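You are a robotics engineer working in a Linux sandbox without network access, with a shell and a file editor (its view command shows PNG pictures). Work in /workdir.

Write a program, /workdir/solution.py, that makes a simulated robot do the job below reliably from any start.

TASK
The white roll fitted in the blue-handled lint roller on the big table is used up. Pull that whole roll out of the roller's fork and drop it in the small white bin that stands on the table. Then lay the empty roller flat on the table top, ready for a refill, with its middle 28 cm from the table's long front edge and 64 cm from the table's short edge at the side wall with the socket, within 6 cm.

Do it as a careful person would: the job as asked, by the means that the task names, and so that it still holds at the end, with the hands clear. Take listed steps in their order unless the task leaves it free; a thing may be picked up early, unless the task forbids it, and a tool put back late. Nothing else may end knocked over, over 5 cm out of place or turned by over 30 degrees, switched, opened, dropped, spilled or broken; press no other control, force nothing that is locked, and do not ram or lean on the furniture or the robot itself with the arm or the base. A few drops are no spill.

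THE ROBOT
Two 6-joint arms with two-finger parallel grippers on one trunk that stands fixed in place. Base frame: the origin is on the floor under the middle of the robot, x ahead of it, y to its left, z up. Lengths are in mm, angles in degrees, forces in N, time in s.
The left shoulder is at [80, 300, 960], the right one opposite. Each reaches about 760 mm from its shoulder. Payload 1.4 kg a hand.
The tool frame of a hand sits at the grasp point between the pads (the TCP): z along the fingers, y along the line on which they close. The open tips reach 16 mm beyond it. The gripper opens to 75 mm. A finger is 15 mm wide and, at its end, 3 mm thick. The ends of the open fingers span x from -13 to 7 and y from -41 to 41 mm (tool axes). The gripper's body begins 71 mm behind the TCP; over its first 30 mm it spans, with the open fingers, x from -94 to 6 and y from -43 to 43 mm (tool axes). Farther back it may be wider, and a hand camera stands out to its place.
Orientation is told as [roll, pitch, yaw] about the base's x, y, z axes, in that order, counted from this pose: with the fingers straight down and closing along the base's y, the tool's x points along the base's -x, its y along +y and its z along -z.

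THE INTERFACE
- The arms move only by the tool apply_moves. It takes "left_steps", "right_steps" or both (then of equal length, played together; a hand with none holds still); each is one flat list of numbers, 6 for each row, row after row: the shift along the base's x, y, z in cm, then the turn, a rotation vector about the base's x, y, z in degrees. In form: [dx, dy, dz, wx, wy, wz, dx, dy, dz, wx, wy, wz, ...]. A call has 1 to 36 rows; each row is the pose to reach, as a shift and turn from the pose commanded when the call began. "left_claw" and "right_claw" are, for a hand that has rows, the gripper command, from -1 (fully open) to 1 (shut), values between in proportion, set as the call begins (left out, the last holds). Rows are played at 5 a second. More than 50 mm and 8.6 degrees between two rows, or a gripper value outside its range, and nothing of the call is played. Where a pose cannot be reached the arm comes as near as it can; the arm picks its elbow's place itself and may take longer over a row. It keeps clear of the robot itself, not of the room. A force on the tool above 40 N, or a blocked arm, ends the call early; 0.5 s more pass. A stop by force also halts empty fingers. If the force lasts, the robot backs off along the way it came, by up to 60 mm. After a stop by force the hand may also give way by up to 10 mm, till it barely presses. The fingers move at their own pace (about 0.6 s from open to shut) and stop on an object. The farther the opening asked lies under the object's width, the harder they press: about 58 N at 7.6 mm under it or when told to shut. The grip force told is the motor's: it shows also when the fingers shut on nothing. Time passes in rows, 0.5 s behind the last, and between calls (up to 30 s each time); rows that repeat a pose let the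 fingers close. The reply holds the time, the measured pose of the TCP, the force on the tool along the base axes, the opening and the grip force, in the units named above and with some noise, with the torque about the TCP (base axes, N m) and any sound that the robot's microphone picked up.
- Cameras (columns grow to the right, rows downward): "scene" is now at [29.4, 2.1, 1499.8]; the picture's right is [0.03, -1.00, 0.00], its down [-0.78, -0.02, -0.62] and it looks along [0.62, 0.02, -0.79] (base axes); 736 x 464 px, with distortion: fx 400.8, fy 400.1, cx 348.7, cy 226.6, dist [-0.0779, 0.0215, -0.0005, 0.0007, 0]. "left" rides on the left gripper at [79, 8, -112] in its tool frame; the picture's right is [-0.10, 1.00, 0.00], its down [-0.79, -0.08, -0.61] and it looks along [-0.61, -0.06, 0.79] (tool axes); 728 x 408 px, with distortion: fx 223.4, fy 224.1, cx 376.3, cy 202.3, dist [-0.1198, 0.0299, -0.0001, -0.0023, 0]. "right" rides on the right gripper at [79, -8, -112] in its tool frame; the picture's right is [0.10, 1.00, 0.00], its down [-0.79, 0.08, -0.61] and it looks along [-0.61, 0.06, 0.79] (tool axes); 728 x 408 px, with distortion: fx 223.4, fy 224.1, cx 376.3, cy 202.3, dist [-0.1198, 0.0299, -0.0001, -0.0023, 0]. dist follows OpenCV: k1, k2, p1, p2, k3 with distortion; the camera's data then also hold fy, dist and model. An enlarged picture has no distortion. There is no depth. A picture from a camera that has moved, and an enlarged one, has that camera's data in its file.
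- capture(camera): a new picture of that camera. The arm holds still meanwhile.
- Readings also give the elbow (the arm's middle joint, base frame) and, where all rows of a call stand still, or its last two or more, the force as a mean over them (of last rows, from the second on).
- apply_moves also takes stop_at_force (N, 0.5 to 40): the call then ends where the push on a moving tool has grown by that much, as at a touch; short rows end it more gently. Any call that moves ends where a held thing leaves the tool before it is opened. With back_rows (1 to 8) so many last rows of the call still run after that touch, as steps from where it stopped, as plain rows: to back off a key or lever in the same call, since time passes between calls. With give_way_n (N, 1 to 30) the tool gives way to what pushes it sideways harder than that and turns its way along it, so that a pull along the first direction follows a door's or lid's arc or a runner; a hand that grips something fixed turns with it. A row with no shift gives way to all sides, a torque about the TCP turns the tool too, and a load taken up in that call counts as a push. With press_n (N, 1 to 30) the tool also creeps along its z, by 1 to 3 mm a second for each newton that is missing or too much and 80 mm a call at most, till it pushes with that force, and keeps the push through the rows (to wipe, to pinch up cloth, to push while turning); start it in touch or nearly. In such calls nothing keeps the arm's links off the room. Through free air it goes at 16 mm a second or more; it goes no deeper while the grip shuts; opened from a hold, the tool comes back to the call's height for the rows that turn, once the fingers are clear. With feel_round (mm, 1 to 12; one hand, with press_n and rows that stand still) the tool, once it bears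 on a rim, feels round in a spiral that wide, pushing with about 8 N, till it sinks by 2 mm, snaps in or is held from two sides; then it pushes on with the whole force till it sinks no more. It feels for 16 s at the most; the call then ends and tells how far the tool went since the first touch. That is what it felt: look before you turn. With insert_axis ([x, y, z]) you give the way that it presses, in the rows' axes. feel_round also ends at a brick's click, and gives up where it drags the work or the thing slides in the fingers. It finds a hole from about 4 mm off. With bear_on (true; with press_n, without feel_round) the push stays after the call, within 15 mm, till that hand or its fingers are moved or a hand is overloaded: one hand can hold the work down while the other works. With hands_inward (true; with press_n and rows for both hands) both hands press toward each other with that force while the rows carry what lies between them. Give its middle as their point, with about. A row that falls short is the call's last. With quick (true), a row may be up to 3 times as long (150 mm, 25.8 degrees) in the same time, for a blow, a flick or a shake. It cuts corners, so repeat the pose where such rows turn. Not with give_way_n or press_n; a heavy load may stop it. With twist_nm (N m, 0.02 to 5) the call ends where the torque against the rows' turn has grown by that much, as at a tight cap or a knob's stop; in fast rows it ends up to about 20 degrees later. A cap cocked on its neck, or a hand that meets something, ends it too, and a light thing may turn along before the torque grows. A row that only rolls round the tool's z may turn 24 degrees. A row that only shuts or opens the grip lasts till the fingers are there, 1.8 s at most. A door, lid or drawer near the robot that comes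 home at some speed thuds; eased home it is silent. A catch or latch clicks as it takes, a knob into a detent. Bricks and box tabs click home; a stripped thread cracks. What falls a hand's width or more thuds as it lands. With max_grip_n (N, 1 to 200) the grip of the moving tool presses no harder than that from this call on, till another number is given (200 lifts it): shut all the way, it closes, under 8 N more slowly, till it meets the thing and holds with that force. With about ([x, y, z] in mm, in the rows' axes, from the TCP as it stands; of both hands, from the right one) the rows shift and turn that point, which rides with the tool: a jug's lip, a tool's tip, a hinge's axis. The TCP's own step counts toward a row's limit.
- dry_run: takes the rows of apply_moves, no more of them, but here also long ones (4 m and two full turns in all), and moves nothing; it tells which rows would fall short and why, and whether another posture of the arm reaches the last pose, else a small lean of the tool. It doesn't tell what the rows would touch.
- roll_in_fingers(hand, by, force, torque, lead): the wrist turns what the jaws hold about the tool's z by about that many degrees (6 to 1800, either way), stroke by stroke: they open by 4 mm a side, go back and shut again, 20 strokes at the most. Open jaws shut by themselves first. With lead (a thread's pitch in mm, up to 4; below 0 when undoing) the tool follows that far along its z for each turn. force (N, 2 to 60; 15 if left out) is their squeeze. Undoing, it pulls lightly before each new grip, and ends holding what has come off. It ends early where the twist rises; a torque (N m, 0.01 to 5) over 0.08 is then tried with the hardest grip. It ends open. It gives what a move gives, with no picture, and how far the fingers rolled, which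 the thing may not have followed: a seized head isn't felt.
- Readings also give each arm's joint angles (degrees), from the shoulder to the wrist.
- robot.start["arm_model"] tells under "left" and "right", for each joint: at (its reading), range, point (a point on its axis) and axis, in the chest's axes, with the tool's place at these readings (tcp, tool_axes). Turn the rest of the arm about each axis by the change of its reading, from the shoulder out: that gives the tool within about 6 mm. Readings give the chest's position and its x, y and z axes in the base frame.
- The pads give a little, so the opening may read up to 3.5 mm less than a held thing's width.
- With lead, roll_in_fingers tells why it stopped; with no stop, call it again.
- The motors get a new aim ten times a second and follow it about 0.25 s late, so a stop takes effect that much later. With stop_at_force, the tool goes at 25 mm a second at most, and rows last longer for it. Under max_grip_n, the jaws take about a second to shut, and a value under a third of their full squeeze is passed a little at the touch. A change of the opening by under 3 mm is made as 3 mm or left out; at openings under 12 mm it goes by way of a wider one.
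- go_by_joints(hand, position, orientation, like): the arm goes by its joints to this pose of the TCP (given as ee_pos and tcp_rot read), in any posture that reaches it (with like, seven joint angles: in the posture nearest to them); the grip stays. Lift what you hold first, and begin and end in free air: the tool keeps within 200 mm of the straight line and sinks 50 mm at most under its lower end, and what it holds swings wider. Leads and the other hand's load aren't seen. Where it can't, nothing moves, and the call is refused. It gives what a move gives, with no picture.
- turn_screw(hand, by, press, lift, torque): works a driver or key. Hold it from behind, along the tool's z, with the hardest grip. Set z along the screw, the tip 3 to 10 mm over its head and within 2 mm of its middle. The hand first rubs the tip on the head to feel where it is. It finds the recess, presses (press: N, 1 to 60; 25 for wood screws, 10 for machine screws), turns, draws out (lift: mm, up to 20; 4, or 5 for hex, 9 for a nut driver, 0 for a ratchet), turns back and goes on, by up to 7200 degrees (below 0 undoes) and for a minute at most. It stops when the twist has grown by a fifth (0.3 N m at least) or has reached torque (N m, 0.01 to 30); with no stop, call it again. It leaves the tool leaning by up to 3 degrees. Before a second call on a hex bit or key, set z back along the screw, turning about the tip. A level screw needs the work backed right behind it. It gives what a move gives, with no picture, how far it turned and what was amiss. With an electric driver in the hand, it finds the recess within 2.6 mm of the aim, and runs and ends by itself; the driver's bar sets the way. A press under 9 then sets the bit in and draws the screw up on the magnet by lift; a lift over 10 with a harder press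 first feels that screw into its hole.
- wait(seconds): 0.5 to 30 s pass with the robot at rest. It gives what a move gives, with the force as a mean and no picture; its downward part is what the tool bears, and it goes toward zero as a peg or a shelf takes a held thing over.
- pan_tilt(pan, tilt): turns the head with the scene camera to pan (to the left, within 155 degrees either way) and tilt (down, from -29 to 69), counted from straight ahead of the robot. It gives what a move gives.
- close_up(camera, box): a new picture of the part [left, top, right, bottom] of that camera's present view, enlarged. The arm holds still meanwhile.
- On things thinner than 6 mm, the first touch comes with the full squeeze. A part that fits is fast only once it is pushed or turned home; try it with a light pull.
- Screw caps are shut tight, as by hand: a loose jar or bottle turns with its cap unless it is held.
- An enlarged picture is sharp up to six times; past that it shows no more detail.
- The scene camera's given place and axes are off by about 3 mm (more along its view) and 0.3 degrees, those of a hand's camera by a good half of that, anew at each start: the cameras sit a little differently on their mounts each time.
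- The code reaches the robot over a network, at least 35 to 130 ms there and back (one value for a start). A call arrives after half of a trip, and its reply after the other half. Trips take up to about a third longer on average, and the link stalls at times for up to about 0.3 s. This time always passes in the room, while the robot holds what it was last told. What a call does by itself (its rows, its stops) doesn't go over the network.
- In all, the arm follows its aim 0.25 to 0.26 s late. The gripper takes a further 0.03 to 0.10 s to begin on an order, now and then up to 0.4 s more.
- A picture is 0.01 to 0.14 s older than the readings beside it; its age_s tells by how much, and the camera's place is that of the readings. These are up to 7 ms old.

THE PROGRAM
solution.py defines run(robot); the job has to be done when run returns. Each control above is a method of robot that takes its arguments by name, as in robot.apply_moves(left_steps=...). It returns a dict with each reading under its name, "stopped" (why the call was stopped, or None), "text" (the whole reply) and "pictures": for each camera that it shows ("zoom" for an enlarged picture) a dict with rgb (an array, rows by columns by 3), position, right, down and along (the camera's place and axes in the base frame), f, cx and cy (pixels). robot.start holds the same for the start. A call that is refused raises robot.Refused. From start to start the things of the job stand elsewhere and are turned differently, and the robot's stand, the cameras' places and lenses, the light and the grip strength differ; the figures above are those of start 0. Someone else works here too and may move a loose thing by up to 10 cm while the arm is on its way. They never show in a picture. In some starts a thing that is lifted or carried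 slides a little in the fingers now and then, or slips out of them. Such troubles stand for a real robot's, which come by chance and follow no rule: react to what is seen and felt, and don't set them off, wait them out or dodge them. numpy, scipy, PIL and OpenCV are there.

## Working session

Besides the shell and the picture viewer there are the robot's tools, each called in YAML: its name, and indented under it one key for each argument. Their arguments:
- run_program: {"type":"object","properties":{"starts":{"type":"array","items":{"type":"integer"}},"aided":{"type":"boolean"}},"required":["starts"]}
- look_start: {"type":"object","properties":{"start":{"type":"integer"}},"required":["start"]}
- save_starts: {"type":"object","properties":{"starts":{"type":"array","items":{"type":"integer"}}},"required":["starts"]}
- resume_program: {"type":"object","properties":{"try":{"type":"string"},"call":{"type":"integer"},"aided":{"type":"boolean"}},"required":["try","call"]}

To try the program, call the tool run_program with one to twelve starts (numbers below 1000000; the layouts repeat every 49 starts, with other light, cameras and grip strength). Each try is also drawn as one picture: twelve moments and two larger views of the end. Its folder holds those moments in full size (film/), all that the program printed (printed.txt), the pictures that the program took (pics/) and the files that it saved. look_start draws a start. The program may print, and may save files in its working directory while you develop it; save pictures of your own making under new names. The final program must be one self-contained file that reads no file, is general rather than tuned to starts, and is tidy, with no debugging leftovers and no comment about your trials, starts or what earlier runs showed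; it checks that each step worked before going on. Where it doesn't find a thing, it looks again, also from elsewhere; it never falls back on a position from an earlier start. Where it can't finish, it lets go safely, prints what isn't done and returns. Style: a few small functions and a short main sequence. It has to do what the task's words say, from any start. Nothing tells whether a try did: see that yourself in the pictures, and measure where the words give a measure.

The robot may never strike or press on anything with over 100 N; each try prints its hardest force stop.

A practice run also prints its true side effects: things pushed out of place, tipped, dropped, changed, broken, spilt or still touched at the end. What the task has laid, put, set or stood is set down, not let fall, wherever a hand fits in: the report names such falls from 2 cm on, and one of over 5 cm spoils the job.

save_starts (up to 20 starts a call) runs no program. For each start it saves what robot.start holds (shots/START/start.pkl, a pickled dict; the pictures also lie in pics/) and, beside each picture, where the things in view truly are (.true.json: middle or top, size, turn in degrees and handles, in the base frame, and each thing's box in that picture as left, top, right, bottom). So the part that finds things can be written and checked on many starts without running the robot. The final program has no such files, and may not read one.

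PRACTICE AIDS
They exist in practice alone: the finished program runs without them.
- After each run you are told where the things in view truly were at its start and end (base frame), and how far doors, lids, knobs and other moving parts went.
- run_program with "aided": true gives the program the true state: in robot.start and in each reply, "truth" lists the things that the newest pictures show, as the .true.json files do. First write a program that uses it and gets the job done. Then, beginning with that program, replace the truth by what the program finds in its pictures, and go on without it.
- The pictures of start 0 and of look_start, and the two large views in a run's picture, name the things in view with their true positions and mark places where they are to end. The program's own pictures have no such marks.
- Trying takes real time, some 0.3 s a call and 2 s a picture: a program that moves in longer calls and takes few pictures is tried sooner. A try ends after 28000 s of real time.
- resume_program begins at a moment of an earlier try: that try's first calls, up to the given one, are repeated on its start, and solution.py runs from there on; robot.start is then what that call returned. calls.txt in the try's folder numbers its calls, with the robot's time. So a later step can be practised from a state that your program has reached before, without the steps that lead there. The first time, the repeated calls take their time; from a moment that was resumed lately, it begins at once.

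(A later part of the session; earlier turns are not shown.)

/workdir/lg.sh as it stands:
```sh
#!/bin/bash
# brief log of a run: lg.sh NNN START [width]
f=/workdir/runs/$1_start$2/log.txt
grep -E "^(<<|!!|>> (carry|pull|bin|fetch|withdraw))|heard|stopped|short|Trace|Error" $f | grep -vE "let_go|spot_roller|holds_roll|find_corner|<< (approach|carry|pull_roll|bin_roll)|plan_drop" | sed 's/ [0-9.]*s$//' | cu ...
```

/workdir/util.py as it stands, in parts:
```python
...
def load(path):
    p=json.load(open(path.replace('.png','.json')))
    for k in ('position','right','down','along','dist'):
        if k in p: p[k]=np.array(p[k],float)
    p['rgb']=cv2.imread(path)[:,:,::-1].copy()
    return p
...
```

```bash
cd /workdir && for s in 4 10; do echo "=== $s"; ./lg.sh 018 $s 190 ; done
```

```text
=== 4
<< find_bin [ 542. -216.]
<< roll_in_bin False
<< look Scene(rol [ 628.2   87.9 -166.9] loaded False mid [557.1  71.4] bin [ 542. -216.] goal [653.4 -30.9] binned False loose None)
<< plan_to_goal Carry(right grasp [134.2  -0.   17.1 180.   35.   -0. ] to mid [653.4 -30.9] hd -170 n 10)
>> carry []
<< sight_roller [ 621.2  102.9  782.6   -1.8    2.1 -164.6]
<< sight_roller [ 621.5  102.5  783.7   -1.8    2.1 -164.5]
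<< touch_down -9.6
<< find_bin [ 540. -140.]
!! carry Trouble('the bin has been moved')
<< find_bin [ 540. -140.]
<< roll_in_bin False
<< find_roll [ 672. -184.  760.    0.    0.  155.]
<< look Scene(rol [ 628.3   88.4 -167.2] loaded False mid [557.1  72.3] bin [ 540. -140.] goal [653.4 -30.9] binned False loose [ 672. -184.  760.    0.    0.  155.])
<< plan_fetch None
<< plan_to_goal Carry(left grasp [134.2  -0.   17.1 180.   35.   -0. ] to mid [645.4 -30.9] hd 140 n 10)
>> carry []
<< sight_roller [ 625.3   77.8  773.5    2.3    1.1 -166.9]
<< sight_roller [ 621.2   76.6  774.6    1.8    1.  -167.4]
<< touch_down -8.2
<< find_bin [ 540. -140.]
<< touch_down 5.7
<< find_bin [ 540. -140.]
<< look Scene(rol [698.7 -89.9 140. ] loaded True mid [642.8 -43. ] bin [ 540. -140.] goal [653.4 -30.9] binned False loose None)
<< plan_to_work_place None
=== 10
<< find_bin [ 518. -224.]
<< look Scene(rol [ 377.1  -16.2 -136.6] loaded True mid [324.1 -66.3] bin [ 518. -224.] goal [483.   71.9] binned False loose None)
<< plan_to_work_place Carry(left grasp [ 70.   0.  16. 180.   0.  -0.] to mid [310.  30.] hd 140 n 14)
>> carry []
<< sight_roller [ 372.1  -21.   765.8   -0.     2.5 -135.1]
<< sight_roller [ 371.9  -19.6  763.6    0.1    3.  -134.4]
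<< touch_down 2.5
<< find_bin [ 518. -224.]
<< touch_down 0.9
<< find_bin [ 518. -224.]
<< look Scene(rol [370.6 -24.1 140.7] loaded True mid [314.1  22.1] bin [ 518. -224.] goal [483.   71.9] binned False loose None)
>> pull_roll []
<< sight_roller [369.8 -29.1 762.7   1.1   2.3 141.6]
<< sight_roller [370.2 -29.3 760.6   0.7   1.1 141.6]
<< touch_down 1.8
  #60 75.9 l 7 [-31.7  34.  -31.1   7.7   7.2  -0.5] -> [305.7  20.9 777.5] [ -0.9 -37.7 -38.3] F [ 1.  -0.1  7.4] gap 17.7  ["left hand out of reach, approached as far as the arm can: row 7
<< sight_roller [370.1 -25.6 764.2  -1.4  -2.2 138.3]
<< sight_roller [369.4 -25.1 765.   -1.5  -2.1 138.2]
<< touch_down -4.6
  #82 99.5 l 6 [-27.   29.1 -18.9   6.2   5.5  -0.2] -> [305.7  21.  777.4] [ -0.9 -37.8 -38.1] F [ 1.1 -0.5  7.9] gap 17.6  ["left hand out of reach, approached as far as the arm can: row 1
  #84 101.2 l 2 [-9.6 10.9 -5.3  2.2  2.  -0.1] -> [305.7  21.  777.5] [ -0.9 -37.8 -38.1] F [-0.3  0.1  8.6] gap 17.6  ["left hand out of reach, approached as far as the arm can: row 1 (row
  #86 102.8 l 2 [-9.7 11.  -4.6  2.2  2.  -0. ] -> [305.8  21.  777.5] [ -0.9 -37.8 -38.1] F [ 0.5 -0.4  8.5] gap 17.6  ["left hand out of reach, approached as far as the arm can: row 1 (row
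  #88 104.4 l 2 [-9.7 11.1 -3.8  2.2  2.  -0. ] -> [306.2  20.7 777.8] [ -0.9 -37.9 -38.1] F [0.5 0.  7.9] gap 17.6  ["left hand out of reach, approached as far as the arm can: row 1 (row 1:
  #90 105.9 l 2 [-9.8 11.2 -3.1  2.2  2.  -0. ] -> [306.3  20.6 777.9] [ -0.9 -38.  -38.1] F [-0.4  1.1  8.4] gap 17.6  ["left hand out of reach, approached as far as the arm can: row 1 (row
  #92 107.5 l 1 [-4.2  4.8 -1.1  0.9  0.9 -0. ] -> [306.4  20.5 778. ] [ -0.9 -38.  -38.1] F [-0.5  0.2  7.1] gap 17.6  ["left hand out of reach, approached as far as the arm can: row 1 (row
  #103 116.2 r 1 [-1.2  1.3  6.1  0.5  0.3 -0.2] -> [365.1  -8.7 854.9] [28.6 -4.9 45.4] F [ 8.1  3.9 -1.7] gap 38.5  ['heard: pop']
  #108 126.0 l 18 [161.1 310.9  31.    3.2   8.2  47.8] -> [414.3 -75.4 851.8] [ -8.5 -60.4 -30.1] F [-9.6  8.1  1.3] gap 35.5  ['left hand out of reach, approached as far as the arm can: ro
>> bin_roll ['right']
<< find_bin [ 518. -224.]
  #118 144.6 l 18 [  56.  -328.5    8.5   16.3  -32.9  -26.3] -> [ 269.9 -168.9  966. ] [-98.8 -80.8  71. ] F [-0.7  6.4  4.3] gap 35.7  ["left hand out of reach, approached as far as the ar
<< find_bin [ 520. -224.]
<< roll_in_bin True
<< look Scene(rol [ 445.8 -112.2  140.1] loaded False mid [389.8 -65.3] bin [ 520. -224.] goal [483.   71.9] binned True loose None)
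<< plan_to_goal Carry(left grasp [ 76.   -0.   17.4 180.   30.   -0. ] to mid [483.   71.9] hd 140 n 12)
>> carry []
  #127 160.9 l 18 [ -61.4 -477.    22.4    6.4  -37.4  -44.2] -> [165.8 -32.2 968.3] [-91.5 -59.7  75.1] F [0.5 6.6 7.2] gap 39.8  ["left hand out of reach, approached as far as the arm can:
  #128 162.9 l 15 [ 150.4 -125.  -108.2   13.1   12.7  -37.4] -> [217.9 -95.5 940.4] [-70.2 -63.4  41.9] F [-0.4  3.   1.2] gap 39.8  ["left hand out of reach, approached as far as the arm c
<< sight_roller None
!! approach Trouble("the hand's camera does not find it where it was seen")
!! carry Trouble("the hand's camera does not find it where it was seen")
  #130 163.8 l 18 [ 22.4  92.5  54.2 -17.8 -31.5  36.7] -> [217.9 -95.5 940.4] [-70.2 -63.4  41.9] F [-1.   3.5  0.6] gap 39.8  ["left hand out of reach, approached as far as the arm can: ro
  #131 167.8 l 18 [ 21.7 392.   -2.3   4.   39.7  30.5] -> [252.9 269.9 929.8] [-25.8 -36.7  36. ] F [ 1.2 -1.8 -1.7] gap 39.8  ["left hand out of reach, approached as far as the arm can: ro
  #132 168.5 l 9 [-133.1  117.5   34.   -16.6   10.    18.6] -> [253.  269.9 929.8] [-25.8 -36.7  36. ] F [ 0.  -1.4 -1.6] gap 39.8  ["left hand out of reach, approached as far as the arm ca
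<< find_bin [ 518. -224.]
<< roll_in_bin True
<< look Scene(rol [ 445.8 -112.2  140.1] loaded False mid [389.8 -65.3] bin [ 518. -224.] goal [483.   71.9] binned True loose None)
<< plan_to_goal Carry(left grasp [ 76.   -0.   17.4 180.   30.   -0. ] to mid [483.   71.9] hd 140 n 12)
>> carry []
  #138 175.5 l 18 [  52.7 -375.9   25.5   -1.2  -28.8  -48.5] -> [215.9   9.6 928.5] [-60.5 -63.   42. ] F [-1.3  5.6  5.1] gap 39.8  ["left hand out of reach, approached as far as the arm c
  #139 176.3 l 14 [  36.3 -226.1 -111.3   12.1    1.5  -33.4] -> [216.8   8.6 928.7] [-60.2 -63.2  41.6] F [-1.   3.4  1.4] gap 39.8  ["left hand out of reach, approached as far as the arm c
<< sight_roller None
!! approach Trouble("the hand's camera does not find it where it was seen")
!! carry Trouble("the hand's camera does not find it where it was seen")
  #141 177.2 l 18 [-29.8 157.4  54.2 -13.3 -30.3  43.5] -> [216.8   8.6 928.7] [-60.3 -63.2  41.7] F [-0.8  4.   2.3] gap 39.8  ["left hand out of reach, approached as far as the arm can: ro
  #142 181.4 l 18 [ 47.2 309.5   3.    1.6  37.3  26.1] -> [270.  299.6 925.6] [-22.6 -36.6  37.6] F [ 0.  -1.4 -1.3] gap 39.8  ["left hand out of reach, approached as far as the arm can: ro
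  #143 182.2 l 10 [-106.3  135.1   28.7  -17.5    8.3   17.2] -> [270.  299.6 925.6] [-22.6 -36.6  37.6] F [-0.8 -0.9 -2.3] gap 39.8  ["left hand out of reach, approached as far as the arm c
<< find_bin [ 520. -224.]
<< roll_in_bin True
<< look Scene(rol [ 445.8 -112.2  140.1] loaded False mid [389.8 -65.3] bin [ 520. -224.] goal [483.   71.9] binned True loose None)
<< plan_to_goal Carry(left grasp [ 76.   -0.   17.4 180.   30.   -0. ] to mid [483.   71.9] hd 140 n 12)
>> carry []
  #149 188.8 l 18 [  88.2 -387.3    7.4   -0.1  -26.7  -52.5] -> [252.2  73.8 917.4] [-50.3 -61.5  41.2] F [1.4 4.4 1.1] gap 39.8  ["left hand out of reach, approached as far as the arm can:
  #150 189.6 l 11 [   0.7 -214.7  -93.2    9.3    0.8  -30. ] -> [252.5  71.7 917.2] [-50.4 -61.4  40.7] F [ 0.3  0.1 -0.6] gap 39.8  ["left hand out of reach, approached as far as the arm c
<< sight_roller None
!! approach Trouble("the hand's camera does not find it where it was seen")
!! carry Trouble("the hand's camera does not find it where it was seen")
  #152 190.5 l 18 [-24.1 231.9  53.   -8.  -25.5  51.9] -> [252.8  72.  917.1] [-50.4 -61.4  40.8] F [-0.9 -0.2  1. ] gap 39.8  ["left hand out of reach, approached as far as the arm can: ro
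  #153 194.3 l 18 [ -0.8 290.9  16.5  -7.7  36.3  23.9] -> [272.5 315.1 926.5] [-22.6 -35.5  40.1] F [-2.   0.5  0.4] gap 39.8  ["left hand out of reach, approached as far as the arm can: ro
  #154 195.1 l 6 [-64.   79.2  16.3 -11.2   3.4   9.8] -> [272.5 315.4 926.6] [-22.6 -35.5  40.2] F [-1.7 -0.9 -1.7] gap 39.8  ["left hand out of reach, approached as far as the arm can: row
<< find_bin [ 520. -224.]
<< roll_in_bin True
<< look Scene(rol [ 445.8 -112.1  140.1] loaded False mid [389.8 -65.3] bin [ 520. -224.] goal [483.   71.9] binned True loose None)
<< plan_to_goal Carry(left grasp [ 76.   -0.   17.4 180.   30.   -0. ] to mid [483.   71.9] hd 140 n 12)
>> carry []
!! sight_roller Trouble('the table is out of view')
!! approach Trouble('the table is out of view')
!! carry Trouble('the table is out of view')
  #163 208.1 l 18 [162.5 113.1  76.  -12.8  -5.7  15.9] -> [ 352.7 -384.8  858.5] [-34.  -68.1 -42.3] F [ 0.3 -0.2  1.7] gap 39.8  ['left hand out of reach, approached as far as the arm can:
  #164 210.7 l 18 [-229.3  451.5   46.1    3.7   30.4   59.5] -> [294.7 -77.3 869.7] [-34.4 -51.4  -9.5] F [ 4.6 -5.2 -2.6] gap 39.8  ["left hand out of reach, approached as far as the arm c
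  #165 211.5 l 5 [-22.1  37.4 -36.3  -1.6   2.8   6.6] -> [294.5 -77.  869.7] [-34.4 -51.4  -9.5] F [ 2.6 -1.7 -1. ] gap 39.8  ["left hand out of reach, approached as far as the arm can: row
<< find_bin [ 520. -224.]
<< roll_in_bin True
<< look Scene(rol [ 445.7 -112.   139.5] loaded False mid [390.2 -64.7] bin [ 520. -224.] goal [483.   71.9] binned True loose None)
<< plan_to_goal Carry(left grasp [ 76.   -0.   17.4 180.   30.   -0. ] to mid [499.   71.9] hd 130 n 12)
>> carry []
  #171 218.4 l 18 [  41.  -621.5  -86.3   -8.1  -39.5  -75.5] -> [ 298.  -420.4  840.4] [-11.4 -78.7 -70.4] F [-1.9  5.   3.2] gap 39.8  ['left hand out of reach, approached as far as the ar
  #172 219.2 l 7 [48.4 20.2  0.4 18.1  6.  -5. ] -> [ 297.3 -419.3  834.6] [-10.7 -77.8 -71.2] F [0.1 0.9 0.9] gap 39.8  ['left hand out of reach, approached as far as the arm can: row 1 (ro
!! sight_roller Trouble('the table is out of view')
!! approach Trouble('the table is out of view')
!! carry Trouble('the table is out of view')
  #174 220.1 l 18 [ 118.5 -216.6   -6.7  -30.8  -20.7  -17.6] -> [ 297.6 -419.3  834.8] [-10.6 -77.9 -71.3] F [-0.4  1.2  1.3] gap 39.8  ['left hand out of reach, approached as far as the ar
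  #176 225.9 l 11 [-294.8  185.4   34.4   -6.5   22.5   39.2] -> [280.6 327.7 905.4] [-19.3 -35.3  14.9] F [ 2.  -0.8  1.5] gap 39.8  ["left hand out of reach, approached as far as the arm c
<< find_bin [ 520. -224.]
<< roll_in_bin True
<< look Scene(rol [ 445.8 -112.1  140.1] loaded False mid [389.8 -65.3] bin [ 520. -224.] goal [483.   71.9] binned True loose None)
<< plan_to_goal Carry(left grasp [ 76.   -0.   17.4 180.   30.   -0. ] to mid [483.   71.9] hd 140 n 12)
>> carry []
  #182 231.7 l 18 [ 105.  -354.2  -23.8   -3.   -23.7  -61.4] -> [279.2 323.6 904.1] [-19.5 -35.2  14.3] F [2.1 3.1 1.5] gap 39.8  ["left hand out of reach, approached as far as the arm can:
<< sight_roller [ 455.  -119.8  758.2    1.     2.5  141.2]
<< sight_roller [ 447.9 -117.9  759.2    1.8    2.8  141.5]
<< touch_down 6.2
<< find_bin [ 520. -224.]
  #200 249.6 l 18 [-53.9 236.7  19.8 -12.   -3.7  21.3] -> [306.6  19.6 786.8] [ -9.4 -38.4 -19.3] F [ 4.1 -2.8 -0.6] gap 17.4  ["left hand out of reach, approached as far as the arm can: ro
<< touch_down -1.6
<< find_bin [ 518. -224.]
<< roll_in_bin True
<< look Scene(rol [542.4  25.8 140.2] loaded False mid [486.4  72.5] bin [ 518. -224.] goal [483.   71.9] binned True loose None)
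```

```bash
cd /workdir && grep -E "^  #(5[5-9]|6[01]|82|10[3-9]|11[0-9]) " runs/018_start10/log.txt | cut -c1-900
```

```text
  #55 69.8 l 1 [ 0.  -0.1 -4.   0.   0.   0. ] -> [307.8  21.8 778.7] [ -0.8 -37.8 -38. ] F [-1.2 -0.7  1.6] gap 39.6  
  #56 70.6 l 1 [ 0.  -0.1 -4.   0.   0.   0. ] -> [307.4  21.5 777.9] [ -0.8 -37.8 -38. ] F [-2.5  1.8  8. ] gap 39.4  
  #57 71.4 l 1 [ 0.  -0.1 -4.   0.   0.   0. ] -> [307.2  21.2 777.7] [ -0.8 -37.9 -38.1] F [-4.1  5.1 11.7] gap 39.4  
  #58 72.2 l 1 [-0.1  0.2 10.   0.   0.   0. ] -> [307.3  21.3 778.4] [ -0.8 -37.9 -38.1] F [ 0.9 -1.  -0.2] gap 39.6  
  #59 73.9 l 5 [0. 0. 0. 0. 0. 0.] -> [307.5  20.8 778.6] [ -1. -38. -38.] F [ 0.1 -1.1  0.1] gap 17.7  
  #60 75.9 l 7 [-31.7  34.  -31.1   7.7   7.2  -0.5] -> [305.7  20.9 777.5] [ -0.9 -37.7 -38.3] F [ 1.  -0.1  7.4] gap 17.7  ["left hand out of reach, approached as far as the arm can: row 7 (row 7: the arm would meet the robot's body; short by 8.0 mm and 2.0 degrees)"]
  #61 77.7 r 5 [0. 0. 0. 0. 0. 0.] -> [ 296.4 -538.   941. ] [  0.1  -9.6 -44.9] F [ 0.8 -0.3 -0.7] gap 52.9  
  #82 99.5 l 6 [-27.   29.1 -18.9   6.2   5.5  -0.2] -> [305.7  21.  777.4] [ -0.9 -37.8 -38.1] F [ 1.1 -0.5  7.9] gap 17.6  ["left hand out of reach, approached as far as the arm can: row 1 (row 1: the arm would meet the robot's body; short by 7.0 mm and 1.0 degrees)"]
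  #103 116.2 r 1 [-1.2  1.3  6.1  0.5  0.3 -0.2] -> [365.1  -8.7 854.9] [28.6 -4.9 45.4] F [ 8.1  3.9 -1.7] gap 38.5  ['heard: pop']
  #104 117.6 r 4 [ 53.9 -53.   -2.4  -6.5  -3.4   2.5] -> [411.2 -56.7 860.5] [22.9 -2.7 47.6] F [-4.9 -1.3 -1.2] gap 38.5  
  #105 121.6 l 17 [ 100.1 -111.8   67.4  -23.2  -21.6    0.5] -> [376.1 -56.5 816.3] [ -7.6 -59.1 -32.5] F [-1.   1.9  1.7] gap 17.7  
  #106 123.4 l 5 [0. 0. 0. 0. 0. 0.] -> [376.6 -57.7 816.8] [ -7.8 -59.5 -32.3] F [-2.   1.8  1.1] gap 35.7  
  #107 124.8 l 4 [-0.6  1.8 80.   0.   0.   0. ] -> [366.  -45.8 864.1] [ -5.4 -54.1 -34.7] F [ 0.8 -0.9 -8. ] gap 35.5  
  #108 126.0 l 18 [161.1 310.9  31.    3.2   8.2  47.8] -> [414.3 -75.4 851.8] [ -8.5 -60.4 -30.1] F [-9.6  8.1  1.3] gap 35.5  ['left hand out of reach, approached as far as the arm can: row 3 (row 3: the arm would meet the other arm; short by 18.0 mm and 3.0 degrees)']
  #109 129.0 l 12 [-167.7  202.8   55.    -9.5   16.8   35.7] -> [275.7 104.8 953.8] [-34.  -54.   29.7] F [ 2.6 -0.7 -2.9] gap 35.7  
  #110 133.2 r 18 [  45.  -128.8  147.7   12.6  -56.6  -34.3] -> [ 455.7 -187.9 1000. ] [ -1.5 -54.2  23.9] F [4.4 1.5 1.6] gap 38.2  
  #111 135.9 r 11 [ 12.2 -44.3 -10.2   6.4 -18.6 -11.9] -> [ 467.  -231.6  990.1] [ -1.2 -73.8  11.6] F [-2.4  0.4  0.1] gap 38.2  
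  #112 -1.0 capture {'camera': 'scene'}
  #113 137.3 r 3 [52.   7.8 -0.3  0.5 -1.1 -0.4] -> [ 517.6 -223.9  989.3] [  0.3 -74.9   9.9] F [-5.  -1.1 -0.9] gap 38.2  
  #114 138.7 r 4 [  1.4   0.1 -79.5  -0.1  -0.1  -0.2] -> [ 523.4 -224.7  916.3] [  0.6 -75.8   8.9] F [-0.6  0.   2.7] gap 38.2  
  #115 139.4 r 1 [-3.5  0.7 -5.2 -0.2  0.6  0.4] -> [ 519.6 -225.3  911. ] [  0.5 -75.2   9.1] F [-1.6  0.5  0. ] gap 38.2  
  #116 141.2 r 5 [0. 0. 0. 0. 0. 0.] -> [ 519.9 -223.7  912.1] [  0.5 -75.5   9.2] F [2.9 0.2 0.3] gap 53.2  
  #117 142.6 r 4 [ 0.  0. 80.  0.  0.  0.] -> [ 518.3 -224.5  983.3] [  0.5 -75.    9.2] F [-0.5  0.2 -3.6] gap 53.2  
  #118 144.6 l 18 [  56.  -328.5    8.5   16.3  -32.9  -26.3] -> [ 269.9 -168.9  966. ] [-98.8 -80.8  71. ] F [-0.7  6.4  4.3] gap 35.7  ["left hand out of reach, approached as far as the arm can: row 7 (row 7: the arm would meet the robot's body; short by 23.0 mm and 3.0 degrees)"]
  #119 148.9 l 18 [-24.7 285.9  -7.2 -10.5  30.9  23.1] -> [242.  110.9 962.6] [-47.  -52.6  44.3] F [3.6 1.4 0.6] gap 35.7  
```

```bash
cd /workdir && grep -E "^  #(6[5-9]|[789][0-9]|1[01][0-9]) " runs/018_start29/log.txt | cut -c1-600; echo; grep -E "^  #(6[0-9]|7[0-5]|9[0-9]|10[0-9]|11[0-5]) " runs/018_start37/log.txt | cut -c1-260
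```

```text
  #65 90.5 r 1 [ 3.9  3.8  1.4  0.6 -0.4 -0.1] -> [280.8  21.4 810.4] [ 22.3  -0.8 -23.2] F [-4.5 -5.4  0.4] gap 53.0  
  #66 91.4 r 1 [ 0.8  1.6 -3.9  0.   0.   0. ] -> [280.4  22.3 806.9] [ 22.2  -0.8 -23.2] F [-2.2 -3.2  1.7] gap 53.0  
  #67 92.2 r 1 [ 0.8  1.6 -3.9  0.   0.   0. ] -> [281.8  24.6 803.1] [ 22.2  -0.8 -23.1] F [-0.7 -1.6  3.2] gap 53.0  
  #68 93.1 r 1 [ 0.8  1.6 -3.9  0.   0.   0. ] -> [282.3  25.7 798. ] [ 22.   -0.7 -23. ] F [-1.7 -3.6  1.8] gap 53.0  
  #69 94.0 r 1 [ 0.8  1.6 -3.9  0.   0.   0. ] -> [283.3  26.6 795.4] [ 22.2  -0.8 -23. ] F [-1.8 -2.5  1.4] gap 53.0  
  #70 94.8 r 1 [ 0.8  1.6 -3.9  0.   0.   0. ] -> [284.6  28.1 793.3] [ 22.2  -0.8 -23. ] F [-2.9 -3.7  1.4] gap 53.0  
  #71 95.7 r 1 [ 0.8  1.6 -3.9  0.   0.   0. ] -> [284.4  28.3 792.7] [ 22.   -0.7 -23. ] F [-3.4 -6.6  5.9] gap 53.0  
  #72 96.5 r 1 [-1.9 -4.   9.8  0.   0.   0. ] -> [284.3  28.  793.7] [ 22.   -0.7 -23. ] F [ 2.3  1.9 -0.7] gap 53.0  
  #73 98.4 r 5 [0. 0. 0. 0. 0. 0.] -> [283.3  25.  792.5] [ 21.   -1.  -23.3] F [2.8 1.3 0.4] gap 38.2  
  #74 99.8 l 4 [-11.6  18.6 -14.9   4.9   2.    0.2] -> [310.2  74.4 775.5] [   2.   -38.9 -113. ] F [-0.7 -0.7 17. ] gap 17.6  
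  #75 100.9 r 2 [ 5.2  8.  10.3  2.1 -0.8  0.2] -> [284.1  25.1 793.1] [ 21.1  -1.  -23.3] F [ 0.8 -0.8 -4.2] gap 38.2  
  #76 102.0 l 2 [-4.7  6.4 -4.6  1.7  0.7 -0. ] -> [309.6  74.9 775.2] [   1.6  -38.8 -112.8] F [-1.7 -0.3 18.5] gap 17.6  
  #77 103.0 r 2 [ 3.2  6.   7.1  1.6 -0.6  0.1] -> [284.3  25.2 793.3] [ 21.2  -1.1 -23.3] F [ 2.3  1.8 -5.8] gap 38.2  
  #78 104.2 l 2 [-4.7  6.4 -4.3  1.7  0.7 -0. ] -> [308.7  75.1 774.8] [   1.4  -38.8 -112.7] F [-0.8  0.4 21.6] gap 17.6  
  #79 105.2 r 2 [ 3.1  5.9  7.3  1.6 -0.6  0.1] -> [284.7  25.2 793.4] [ 21.3  -1.2 -23.3] F [-1.2  0.1 -6.6] gap 38.2  
  #80 106.3 l 2 [-4.8  6.5 -4.1  1.7  0.7 -0.1] -> [306.3  76.  773.7] [   1.   -38.7 -112.5] F [-0.5 -1.  23.6] gap 17.6  
  #81 107.3 r 2 [ 2.9  5.8  7.5  1.6 -0.6  0.1] -> [285.2  25.6 794. ] [ 21.3  -1.3 -23.4] F [-0.6 -1.6 -7.1] gap 38.2  
  #82 108.3 l 2 [-4.8  6.5 -3.8  1.7  0.7 -0.1] -> [305.4  76.5 772.4] [   0.6  -38.7 -112.2] F [ 1.  -0.4 25.5] gap 17.6  
  #83 109.4 r 2 [ 2.8  5.6  7.7  1.6 -0.6  0.2] -> [285.7  25.7 794.3] [ 21.4  -1.3 -23.4] F [ 0.  -1.6 -9.9] gap 38.2  
  #84 110.2 l 1 [-2.1  2.8 -1.6  0.7  0.3 -0. ] -> [304.5  76.7 770.9] [   0.3  -38.6 -112.1] F [ 0.4 -0.9 25.4] gap 17.6  
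  #85 111.4 r 2 [ 2.7  5.5  7.9  1.6 -0.6  0.2] -> [291.9  39.2 815.2] [ 25.9  -0.7 -23.1] F [-4.2 -5.8 -6.1] gap 38.2  ['heard: pop']
  #86 112.2 l 1 [ 0.  0.  0.  0. -0. -0.] -> [304.7  76.9 770.9] [   0.3  -38.6 -112.1] F [ 0.1  0.1 25.4] gap 17.6  
  #87 113.3 r 2 [ 2.6  5.3  8.1  1.6 -0.7  0.2] -> [291.6  39.7 815.5] [ 25.8  -0.7 -23.1] F [-2.2 -3.5 -5. ] gap 38.2  
  #88 114.2 l 1 [0. 0. 0. 0. 0. 0.] -> [304.6  76.8 770.9] [   0.3  -38.7 -112.1] F [-0.4  0.5 24.2] gap 17.6  
  #89 115.2 r 2 [ 2.4  5.2  8.2  1.6 -0.7  0.2] -> [291.5  39.6 816.4] [ 25.8  -0.5 -23. ] F [-2.  -3.4 -7.1] gap 38.2  
  #90 116.1 l 1 [ 0.  0.  0. -0. -0.  0.] -> [304.6  76.8 770.9] [   0.3  -38.7 -112.1] F [-0.8 -0.7 24.6] gap 17.6  
  #91 117.3 r 2 [ 2.3  5.   8.4  1.6 -0.7  0.2] -> [291.7  39.8 817. ] [ 25.8  -0.6 -23. ] F [-1.7 -5.9 -9.3] gap 38.2  
  #92 118.2 l 1 [0. 0. 0. 0. 0. 0.] -> [304.6  76.8 770.9] [   0.3  -38.7 -112.1] F [-0.4  0.  25. ] gap 17.6  
  #93 119.7 r 2 [ 2.1  4.8  8.6  1.6 -0.7  0.2] -> [287.7  32.2 811.8] [ 23.7  -0.4 -22.9] F [-0.5 -0.4 -0.9] gap 38.2 stopped in row 2 (right hand): the arm was blocked (hand on the other arm); the commanded pose is now the measured one ['right hand out of reach, approached as far as the arm can: row 2 (row 2: the arm would meet the other arm; short by 3.0 mm and 1.0 degrees)', 'stopped in row 2 (right hand): the arm was blocked (hand on the other arm); the commanded pose is now the measured one']
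  #94 120.6 r 1 [0. 0. 0. 0. 0. 0.] -> [289.9  34.8 813.1] [ 24.6  -0.5 -22.9] F [ 0.7  0.7 -0.7] gap 38.2  
  #95 121.5 r 1 [ 0.  0. -4.  0.  0.  0.] -> [290.9  36.7 813.9] [ 25.2  -0.6 -22.8] F [-1.4 -1.2  1.4] gap 38.2  
  #96 122.3 r 1 [ 0.  0. -4.  0.  0.  0.] -> [290.9  38.5 813.1] [ 25.6  -0.3 -22.6] F [-1.7 -1.6  4.3] gap 38.2  
  #97 123.2 r 1 [ 0.  0. -4.  0.  0.  0.] -> [290.   40.  810.7] [ 25.9   0.  -22.4] F [-1.   0.   2.8] gap 38.2  
  #98 124.0 r 1 [ 0.  0. -4.  0.  0.  0.] -> [290.4  39.7 810.1] [ 25.9   0.  -22.4] F [-2.5 -2.4  5.8] gap 38.2  
  #99 124.9 r 1 [ 0.  0. -4.  0.  0.  0.] -> [289.8  40.3 809.4] [ 26.1  -0.1 -22.4] F [-2.6 -3.   7.1] gap 38.2  
  #100 125.7 r 1 [ 0.  0. 10.  0.  0.  0.] -> [289.9  40.5 810.6] [ 26.1  -0.1 -22.3] F [-1.7 -1.4  0.5] gap 38.2  
  #101 127.6 r 5 [0. 0. 0. 0. 0. 0.] -> [289.   36.4 806.4] [ 25.    0.2 -22.6] F [-0.1 -1.9  0.9] gap 53.0  
  #102 129.0 r 4 [-15.  -32.1  78.5   0.    0.    0. ] -> [277.1   9.3 884.3] [ 25.8  -0.2 -23.1] F [ 2.7  3.6 -1.5] gap 53.0  
  #103 131.7 l 10 [ 48.7 -66.9  53.7 -18.5  -7.    0.1] -> [348.9  19.3 815.7] [  18.6  -50.2 -124.6] F [-1.3  1.8 -2. ] gap 17.6  
  #104 132.5 l 1 [ 0.  0. -4.  0.  0.  0.] -> [351.6  18.5 816. ] [  19.5  -50.2 -125.2] F [-0.1  1.1 -0.7] gap 17.6  
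  #105 133.4 l 1 [ 0.  0. -4.  0.  0.  0.] -> [355.1  15.2 815. ] [  21.2  -50.1 -126.5] F [-1.8  2.9  1.3] gap 17.6  
  #106 134.2 l 1 [ 0.  0. -4.  0.  0.  0.] -> [355.1  14.1 811.2] [  21.3  -50.4 -126.7] F [-0.7  1.   1.2] gap 17.6  
  #107 135.1 l 1 [ 0.  0. -4.  0.  0.  0.] -> [355.6  12.7 808.7] [  21.7  -50.4 -127. ] F [0.4 1.4 1.1] gap 17.6  
  #108 135.9 l 1 [ 0.  0. -4.  0.  0.  0.] -> [355.9  12.8 805.6] [  21.8  -50.5 -127. ] F [-3.4  2.4  2.2] gap 17.6  
  #109 136.8 l 1 [ 0.  0. -4.  0.  0.  0.] -> [355.5  12.3 800.6] [  21.5  -50.5 -126.9] F [0.9 1.2 1.7] gap 17.6  
  #110 137.7 l 1 [ 0.  0. -4.  0.  0.  0.] -> [356.   11.8 798.2] [  21.8  -50.5 -127.1] F [1.  0.7 2.2] gap 17.6  
  #111 138.5 l 1 [ 0.  0. -4.  0.  0.  0.] -> [356.5  11.2 796. ] [  22.2  -50.5 -127.4] F [0.  0.6 2.6] gap 17.6  
  #112 139.4 l 1 [ 0.  0. -4.  0.  0.  0.] -> [358.4  10.2 795.8] [  23.1  -50.5 -128. ] F [-0.6  1.9  5. ] gap 17.6  
  #113 140.2 l 1 [ 0.  0. 10.  0.  0.  0.] -> [357.9  10.4 796.3] [  23.   -50.5 -128. ] F [ 1.6 -1.  -2. ] gap 17.6  
  #114 142.1 l 5 [0. 0. 0. 0. 0. 0.] -> [357.5  10.4 796.4] [  22.7  -50.5 -127.8] F [ 2.5 -0.4 -1.8] gap 35.9  
  #115 143.6 l 4 [-1.7  4.1 79.9  0.   0.   0. ] -> [351.1  15.5 871.2] [  20.4  -51.  -126. ] F [ 2.3 -1.2 -3.1] gap 35.9  
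  #116 145.1 l 18 [105.2 105.7  76.2   0.1   4.5  43.4] -> [385.1 -22.5 904.1] [  36.2  -57.5 -135.3] F [-0.3  5.8 -3.7] gap 35.9  ['left hand out of reach, approached as far as the arm can: row 4 (row 4: the arm would meet the other arm; short by 8.0 mm and 0.0 degrees)']
  #117 149.4 l 18 [-22.6 228.3  15.1   8.4  20.7  62.9] -> [364.6 182.6 954.9] [ 12.5 -54.7 -56.1] F [-1.6 -2.1 -1. ] gap 35.9  
  #118 152.7 l 13 [-93.6 127.5  20.7   4.   11.5  46.6] -> [270.1 311.2 973.7] [  8.4 -42.7  -6.2] F [-2.5 -0.9 -3.6] gap 35.9  
  #119 157.0 r 18 [ 125.1 -381.6   39.   -19.7   -1.9  -18.2] -> [ 401.4 -372.4  924.5] [ 10.4 -12.1 -39.4] F [-2.1  1.7 -1.3] gap 53.0  

  #60 83.6 l 18 [  64.2 -228.9  -45.8  -17.6  -15.8  -69.1] -> [503.  180.2 865.7] [  -2.9  -34.2 -101.6] F [-9.1  0.1 -1. ] gap 39.5  
  #61 84.9 l 2 [ -1.7 -29.6  -4.8  -2.8  -1.8  -7.1] -> [501.1 150.9 860.5] [   0.5  -36.6 -110.8] F [-10.4   0.9   0.3] gap 39.5  
  #62 -1.0 capture {'camera': 'left'}
  #63 86.1 l 2 [ -5.2 -13.6 -34.9  -2.1  -2.3  -2.1] -> [496.3 137.7 821.3] [   3.1  -37.5 -114.4] F [ 4.4 -0.9  1. ] gap 39.5  
  #64 86.8 l 1 [-0.3 -0.3  3.5 -0.4 -0.6 -0.1] -> [494.2 136.2 819.1] [   3.3  -37.9 -114.7] F [ 7.4  0.1 -0.1] gap 39.5  
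  #65 87.6 l 1 [ 1.4  0.9  5.2 -0.  -0.6  0.1] -> [494.5 137.1 822.4] [   3.7  -37.9 -115.1] F [ 7.9 -0.1 -2.4] gap 39.5  
  #66 88.4 l 1 [ 1.1  0.1  2.6  0.1 -0.4  0.2] -> [496.1 136.2 826.7] [   4.8  -37.7 -115.7] F [ 5.2 -1.4 -0.3] gap 39.5  
  #67 -1.0 capture {'camera': 'left'}
  #68 89.5 l 2 [  0.6   0.6 -28.7   0.6   0.2   0.1] -> [500.9 135.1 812.1] [   6.1  -37.2 -116.5] F [0.5 0.5 3.2] gap 39.5  
  #69 90.3 l 1 [ -4.2   1.7 -14.1   0.6   1.3   0.2] -> [495.  136.4 796.9] [   4.2  -37.6 -115.3] F [-8.2  1.5  1.6] gap 39.5  
  #70 91.1 l 1 [ 1.4  0.3  0.9  0.2 -0.2  0.1] -> [495.1 136.7 795.7] [   3.8  -37.6 -115.1] F [-5.6  0.5  0.7] gap 39.5  
  #71 92.1 l 1 [ 1.3  0.1  1.9  0.1 -0.4  0.1] -> [497.  137.7 794.3] [   3.9  -37.  -114.6] F [ 0.   0.3 -0.2] gap 39.5  
  #72 92.9 l 1 [ 0.2 -0.1 -4.   0.   0.   0. ] -> [498.2 137.4 793.7] [   4.2  -36.9 -114.8] F [-3.6  0.5  0.3] gap 39.5  
  #73 93.6 l 1 [ 0.2 -0.1 -4.   0.   0.   0. ] -> [499.3 137.2 792.2] [   4.6  -36.9 -115. ] F [-3.6  0.5  2.1] gap 39.5  
  #74 94.4 l 1 [-0.5  0.3 10.   0.   0.   0. ] -> [496.5 137.9 793.4] [   3.7  -37.  -114.4] F [ 3.5 -0.6 -1.6] gap 39.5  
  #75 96.2 l 5 [0. 0. 0. 0. 0. 0.] -> [496.  138.  793.3] [   3.5  -36.9 -114.3] F [ 3.7  0.3 -0.1] gap 16.4  
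  #90 114.1 r 1 [ 0.6  1.5 -4.   0.   0.   0. ] -> [461.1  70.4 798.2] [ 20.6   0.7 -21.9] F [-1.4 -1.9  0.5] gap 53.0  
  #91 114.9 r 1 [ 0.6  1.5 -4.   0.   0.   0. ] -> [461.5  71.6 791.9] [ 20.3   0.9 -21.8] F [-10.1  -7.2   1.4] gap 53.0  
  #92 115.7 r 1 [ 0.6  1.5 -4.   0.   0.   0. ] -> [461.9  73.3 789.2] [ 20.4   0.9 -21.8] F [-0.8 -2.6  1. ] gap 53.0  
  #93 116.5 r 1 [ 0.6  1.5 -4.   0.   0.   0. ] -> [462.5  74.  788.9] [ 20.4   0.9 -21.8] F [-7.1 -6.   2.4] gap 53.0  
  #94 117.2 r 1 [ 0.6  1.5 -4.   0.   0.   0. ] -> [462.5  74.1 788.6] [ 20.3   0.9 -21.8] F [-7.7 -6.4  3.7] gap 53.0  
  #95 118.0 r 1 [-1.5 -3.9  9.9  0.   0.   0. ] -> [462.7  73.9 789.3] [ 20.3   0.9 -21.8] F [4.4 2.7 2. ] gap 53.0  
  #96 119.8 r 5 [0. 0. 0. 0. 0. 0.] -> [461.6  71.7 787.9] [ 19.9   1.  -21.6] F [2.6 0.5 2.2] gap 38.5  
  #97 121.3 l 5 [-13.1  12.6 -26.8   3.7   2.6  -0.6] -> [496.8 141.5 788.3] [   3.3  -36.3 -114.1] F [ 0.  -1.  16.5] gap 16.1  
  #98 122.7 r 4 [ 8.   6.7 23.   2.9 -1.5  0.4] -> [462.   71.6 788.8] [ 20.1   0.9 -21.6] F [-4.2 -2.  -3.7] gap 38.5  
  #99 123.7 l 2 [-5.2  4.2 -8.5  1.2  0.9 -0.2] -> [496.4 141.3 787.8] [   3.1  -36.3 -114. ] F [ 0.5 -0.4 18.9] gap 16.1  
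  #100 124.7 r 2 [ 3.2  4.9 10.7  1.6 -0.9  0.1] -> [462.3  71.6 789.2] [ 20.1   0.9 -21.6] F [-9.  -6.3 -5.5] gap 38.5  
  #101 125.7 l 2 [-5.3  4.2 -8.3  1.2  0.9 -0.2] -> [495.6 141.8 786.5] [   2.9  -36.3 -114. ] F [ 2.5 -0.9 21.8] gap 16.1  
  #102 126.7 r 2 [ 3.   4.8 10.9  1.6 -0.9  0.1] -> [462.7  71.6 790.1] [ 20.3   0.9 -21.6] F [ 4.1  2.3 -6.1] gap 38.5  
  #103 127.7 l 2 [-5.5  4.3 -8.1  1.2  0.9 -0.2] -> [494.5 141.7 785.1] [   2.6  -36.3 -113.8] F [ 1.8  0.3 24.5] gap 16.1  
  #104 128.7 r 2 [ 2.8  4.6 11.1  1.6 -0.9  0.2] -> [462.6  72.5 790.5] [ 20.3   0.9 -21.5] F [ -3.7  -2.5 -10.1] gap 38.5  
  #105 129.6 l 2 [-5.6  4.3 -7.9  1.2  0.9 -0.3] -> [494.  140.8 784.6] [   2.4  -36.3 -113.8] F [-1.2  0.5 26.9] gap 16.1  
  #106 130.7 r 2 [ 2.6  4.4 11.3  1.6 -0.9  0.2] -> [464.7  75.7 798.7] [ 21.4   0.9 -21.5] F [-3.2 -2.1  1.1] gap 38.5 stopped in row 2 (left hand): the force on the tool passed its limit at 40 N (the readings are from after the stop); the commanded pose is n
  #107 131.4 r 1 [0. 0. 0. 0. 0. 0.] -> [464.8  75.6 798.8] [ 21.4   0.9 -21.5] F [-2.2 -2.2  0.4] gap 38.5  
  #108 133.2 r 5 [0. 0. 0. 0. 0. 0.] -> [465.   76.  798.8] [ 21.5   0.9 -21.5] F [1.6 0.  1.5] gap 53.3  
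  #109 134.6 r 4 [-11.7 -30.9  79.6   0.    0.    0. ] -> [450.8  45.9 867.7] [ 20.5   1.5 -21.4] F [ 0.3  0.9 -0.6] gap 53.3  
  #110 137.3 l 11 [ 48.3 -43.5  86.8 -13.6  -9.2   1.9] -> [537.  105.7 851.9] [  17.9  -42.6 -121.7] F [ 2.7 -0.7 -2.4] gap 16.4  
  #111 138.5 l 3 [ 0.  0. 50.  0.  0.  0.] -> [541.1 104.7 900.9] [  18.5  -42.5 -122.1] F [-1.6  0.7 -3.4] gap 15.6  
  #112 139.5 l 3 [ 2.2 -0.2 36.7  0.3 -0.6  0.1] -> [553.8  97.8 932. ] [  23.6  -43.1 -124.6] F [-3.9  0.6 -1.1] gap 0.0 stopped in row 2 (left hand): the held thing left the tool; the commanded pose is now the measured one ['stopped in row 2 (left hand): the
  #113 140.3 l 1 [0. 0. 0. 0. 0. 0.] -> [553.3  96.9 931.9] [  23.6  -43.2 -124.7] F [ 1.8 -0.8  0.1] gap 0.0  
  #114 142.1 l 5 [0. 0. 0. 0. 0. 0.] -> [552.8  97.2 931.7] [  23.6  -43.1 -124.9] F [-4.2  0.1 -1.1] gap 35.9  
  #115 143.4 l 4 [-4.2  2.2 79.9  0.   0.   0. ] -> [ 568.9   94.5 1005.2] [  31.9  -40.2 -130.4] F [-11.7   0.1  -5.6] gap 35.9  ['left hand out of reach, approached as far as the arm can: row 4 (row 4: joint 4 at its end (1 is at the shoulder); short by 21.0
```

```bash
cd /workdir && for s in 21 43; do echo "=== $s"; grep -E "^<< (look|plan_to|touch)|  T " runs/018_start$s/log.txt | cut -c1-200 | uniq; done; head -5 runs/018_start21/calls.txt | cut -c1-300; python3 -c "
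import pickle;d=pickle.load(open('shots/0/start.pkl','rb'));print(d.keys())"
```

```text
=== 21
      T ('roller', [340.0, 75.0, 774.0], -121.0, 0) ('bin', [539.0, -3.0, 820.0], -156.0, 0)
      T ('roller', [340.0, 75.0, 774.0], -121.0, 0) ('roll', [403.0, 37.0, 779.0], -121.0, 0) ('bin', [539.0, -3.0, 820.0], -156.0, 0)
<< look Scene(rol [399.1  40.4 148.8] loaded True mid [336.7  78.2] bin [536.   0.] goal [512.1  35.8] binned False loose None) 1.8s
<< plan_to_work_place Carry(left grasp [ 70.   0.  16. 180.   0.  -0.] to mid [295.  75.] hd 110 n 9) 0.2s
      T ('roller', [340.0, 75.0, 774.0], -121.0, 0) ('roll', [403.0, 37.0, 779.0], -121.0, 0) ('bin', [539.0, -3.0, 820.0], -156.0, 0)
<< touch_down 2.5 0.0s
      T ('roller', [342.0, 73.0, 774.0], -121.0, 0) ('roll', [405.0, 35.0, 780.0], -121.0, 0) ('bin', [539.0, -3.0, 820.0], -156.0, 0)
<< touch_down 0.5 0.0s
      T ('roller', [302.0, 69.0, 774.0], -160.0, 0) ('roll', [327.0, 0.0, 780.0], -160.0, 0) ('bin', [539.0, -3.0, 820.0], -156.0, 0)
<< look Scene(rol [323.2   3.7 109.9] loaded True mid [298.4  72.4] bin [536.   0.] goal [512.1  35.8] binned False loose None) 1.6s
      T ('roller', [302.0, 69.0, 774.0], -160.0, 0) ('roll', [327.0, 0.0, 780.0], -160.0, 0) ('bin', [539.0, -3.0, 820.0], -156.0, 0)
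<< touch_down -2.3 0.0s
      T ('roller', [304.0, 70.0, 774.0], -161.0, 0) ('roll', [328.0, 1.0, 780.0], -161.0, 0) ('bin', [539.0, -3.0, 820.0], -156.0, 0)
<< touch_down -0.8 0.0s
      T ('roller', [299.0, 71.0, 768.0], -159.0, 4) ('roll', [501.0, -27.0, 982.0], -144.0, 91) ('bin', [539.0, -3.0, 820.0], -156.0, 0)
      T ('roller', [299.0, 71.0, 768.0], -159.0, 4) ('roll', [556.0, 6.0, 820.0], -149.0, 89) ('bin', [539.0, -2.0, 820.0], -156.0, 0)
<< look Scene(rol [320.2   6.  110.4] loaded False mid [294.8  74.5] bin [536.   0.] goal [512.1  35.8] binned True loose None) 1.7s
<< plan_to_goal Carry(left grasp [ 15. -56.  16. 180.   0.  -0.] to mid [504.1  67.8] hd -130 n 20) 0.1s
      T ('roller', [299.0, 71.0, 768.0], -159.0, 4) ('roll', [556.0, 6.0, 820.0], -149.0, 89) ('bin', [539.0, -2.0, 820.0], -156.0, 0)
<< touch_down 4.9 0.0s
      T ('roller', [304.0, 80.0, 768.0], -165.0, 4) ('roll', [556.0, 6.0, 820.0], -149.0, 89) ('bin', [539.0, -2.0, 820.0], -156.0, 0)
<< touch_down 3.7 0.0s
      T ('roller', [498.0, 44.0, 768.0], -45.0, 4) ('roll', [564.0, -6.0, 820.0], -153.0, 90) ('bin', [546.0, -13.0, 820.0], -161.0, 0)
<< look Scene(rol [ 547.    98.  -135.5] loaded False mid [495.   46.8] bin [544. -10.] goal [512.1  35.8] binned True loose None) 1.4s
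<< plan_to_goal None 0.1s
=== 43
      T ('roller', [359.0, 80.0, 774.0], -136.0, 0) ('bin', [542.0, -47.0, 820.0], -67.0, 0)
      T ('roller', [359.0, 80.0, 774.0], -136.0, 0) ('roll', [410.0, 27.0, 779.0], -136.0, 0) ('bin', [542.0, -47.0, 820.0], -67.0, 0)
<< look Scene(rol [406.2  28.1 133.7] loaded True mid [355.8  80.9] bin [538. -46.] goal [544.2   3.6] binned False loose None) 1.7s
<< plan_to_work_place Carry(left grasp [ 70.   0.  16. 180.   0.  -0.] to mid [340. 135.] hd 110 n 9) 0.3s
      T ('roller', [359.0, 80.0, 774.0], -136.0, 0) ('roll', [410.0, 27.0, 779.0], -136.0, 0) ('bin', [542.0, -47.0, 820.0], -67.0, 0)
<< touch_down 10.6 0.0s
      T ('roller', [358.0, 80.0, 774.0], -136.0, 0) ('roll', [409.0, 27.0, 780.0], -136.0, 0) ('bin', [542.0, -47.0, 820.0], -67.0, 0)
<< touch_down -1.4 0.0s
      T ('roller', [345.0, 131.0, 774.0], -160.0, 0) ('roll', [370.0, 62.0, 779.0], -160.0, 0) ('bin', [542.0, -47.0, 820.0], -67.0, 0)
<< look Scene(rol [366.3  62.7 109.4] loaded True mid [342.1 131.6] bin [538. -46.] goal [544.2   3.6] binned False loose None) 1.6s
      T ('roller', [345.0, 131.0, 774.0], -160.0, 0) ('roll', [370.0, 62.0, 779.0], -160.0, 0) ('bin', [542.0, -47.0, 820.0], -67.0, 0)
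<< touch_down -4.1 0.0s
      T ('roller', [345.0, 131.0, 774.0], -161.0, 0) ('roll', [370.0, 62.0, 780.0], -161.0, 0) ('bin', [542.0, -47.0, 820.0], -67.0, 0)
<< touch_down 3.6 0.0s
      T ('roller', [343.0, 131.0, 768.0], -160.0, 4) ('roll', [486.0, -61.0, 1002.0], -151.0, 80) ('bin', [542.0, -47.0, 820.0], -67.0, 0)
      T ('roller', [343.0, 131.0, 768.0], -160.0, 4) ('roll', [554.0, -43.0, 817.0], -174.0, 60) ('bin', [543.0, -47.0, 820.0], -67.0, 0)
<< look Scene(rol [364.2  63.1 109.9] loaded False mid [339.3 131.7] bin [538. -46.] goal [544.2   3.6] binned True loose None) 1.6s
<< plan_to_goal Carry(left grasp [ 23.  -56.   17.4 180.   30.   -0. ] to mid [560.2  27.6] hd 180 n 17) 0.1s
      T ('roller', [343.0, 131.0, 768.0], -160.0, 4) ('roll', [554.0, -43.0, 817.0], -174.0, 60) ('bin', [543.0, -47.0, 820.0], -67.0, 0)
<< touch_down 3.0 0.0s
      T ('roller', [353.0, 149.0, 769.0], -175.0, 4) ('roll', [554.0, -43.0, 817.0], -174.0, 60) ('bin', [543.0, -47.0, 820.0], -67.0, 0)
<< touch_down 2.2 0.0s
      T ('roller', [544.0, 38.0, 768.0], -104.0, 4) ('roll', [547.0, -56.0, 817.0], -177.0, 60) ('bin', [536.0, -59.0, 820.0], -70.0, 0)
<< look Scene(rol [610.1  19.6 165.3] loaded False mid [539.5  38.1] bin [530. -58.] goal [544.2   3.6] binned True loose None) 1.5s
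<< plan_to_goal None 0.1s
1 3.2 s apply_moves
2 6.4 s apply_moves
3 8.1 s pan_tilt
4 8.1 s capture
5 9.6 s close_up
dict_keys(['stopped', 'text', 'time', 'left_ee_pos', 'left_tcp_rot', 'left_contact_force', 'left_ft_torque', 'left_finger_gap', 'left_grasp_force', 'left_joint angles', 'left_elbow', 'right_ee_pos', 'right_tcp_rot', 'right_contact_force', 'right_ft_torque', 'right_finger_gap', 'right_grasp_force', 'right_joint angles', 'right_elbow', 'chest position', 'chest axes', 'head pan, tilt', 'pictures', 'arm_model'])
```

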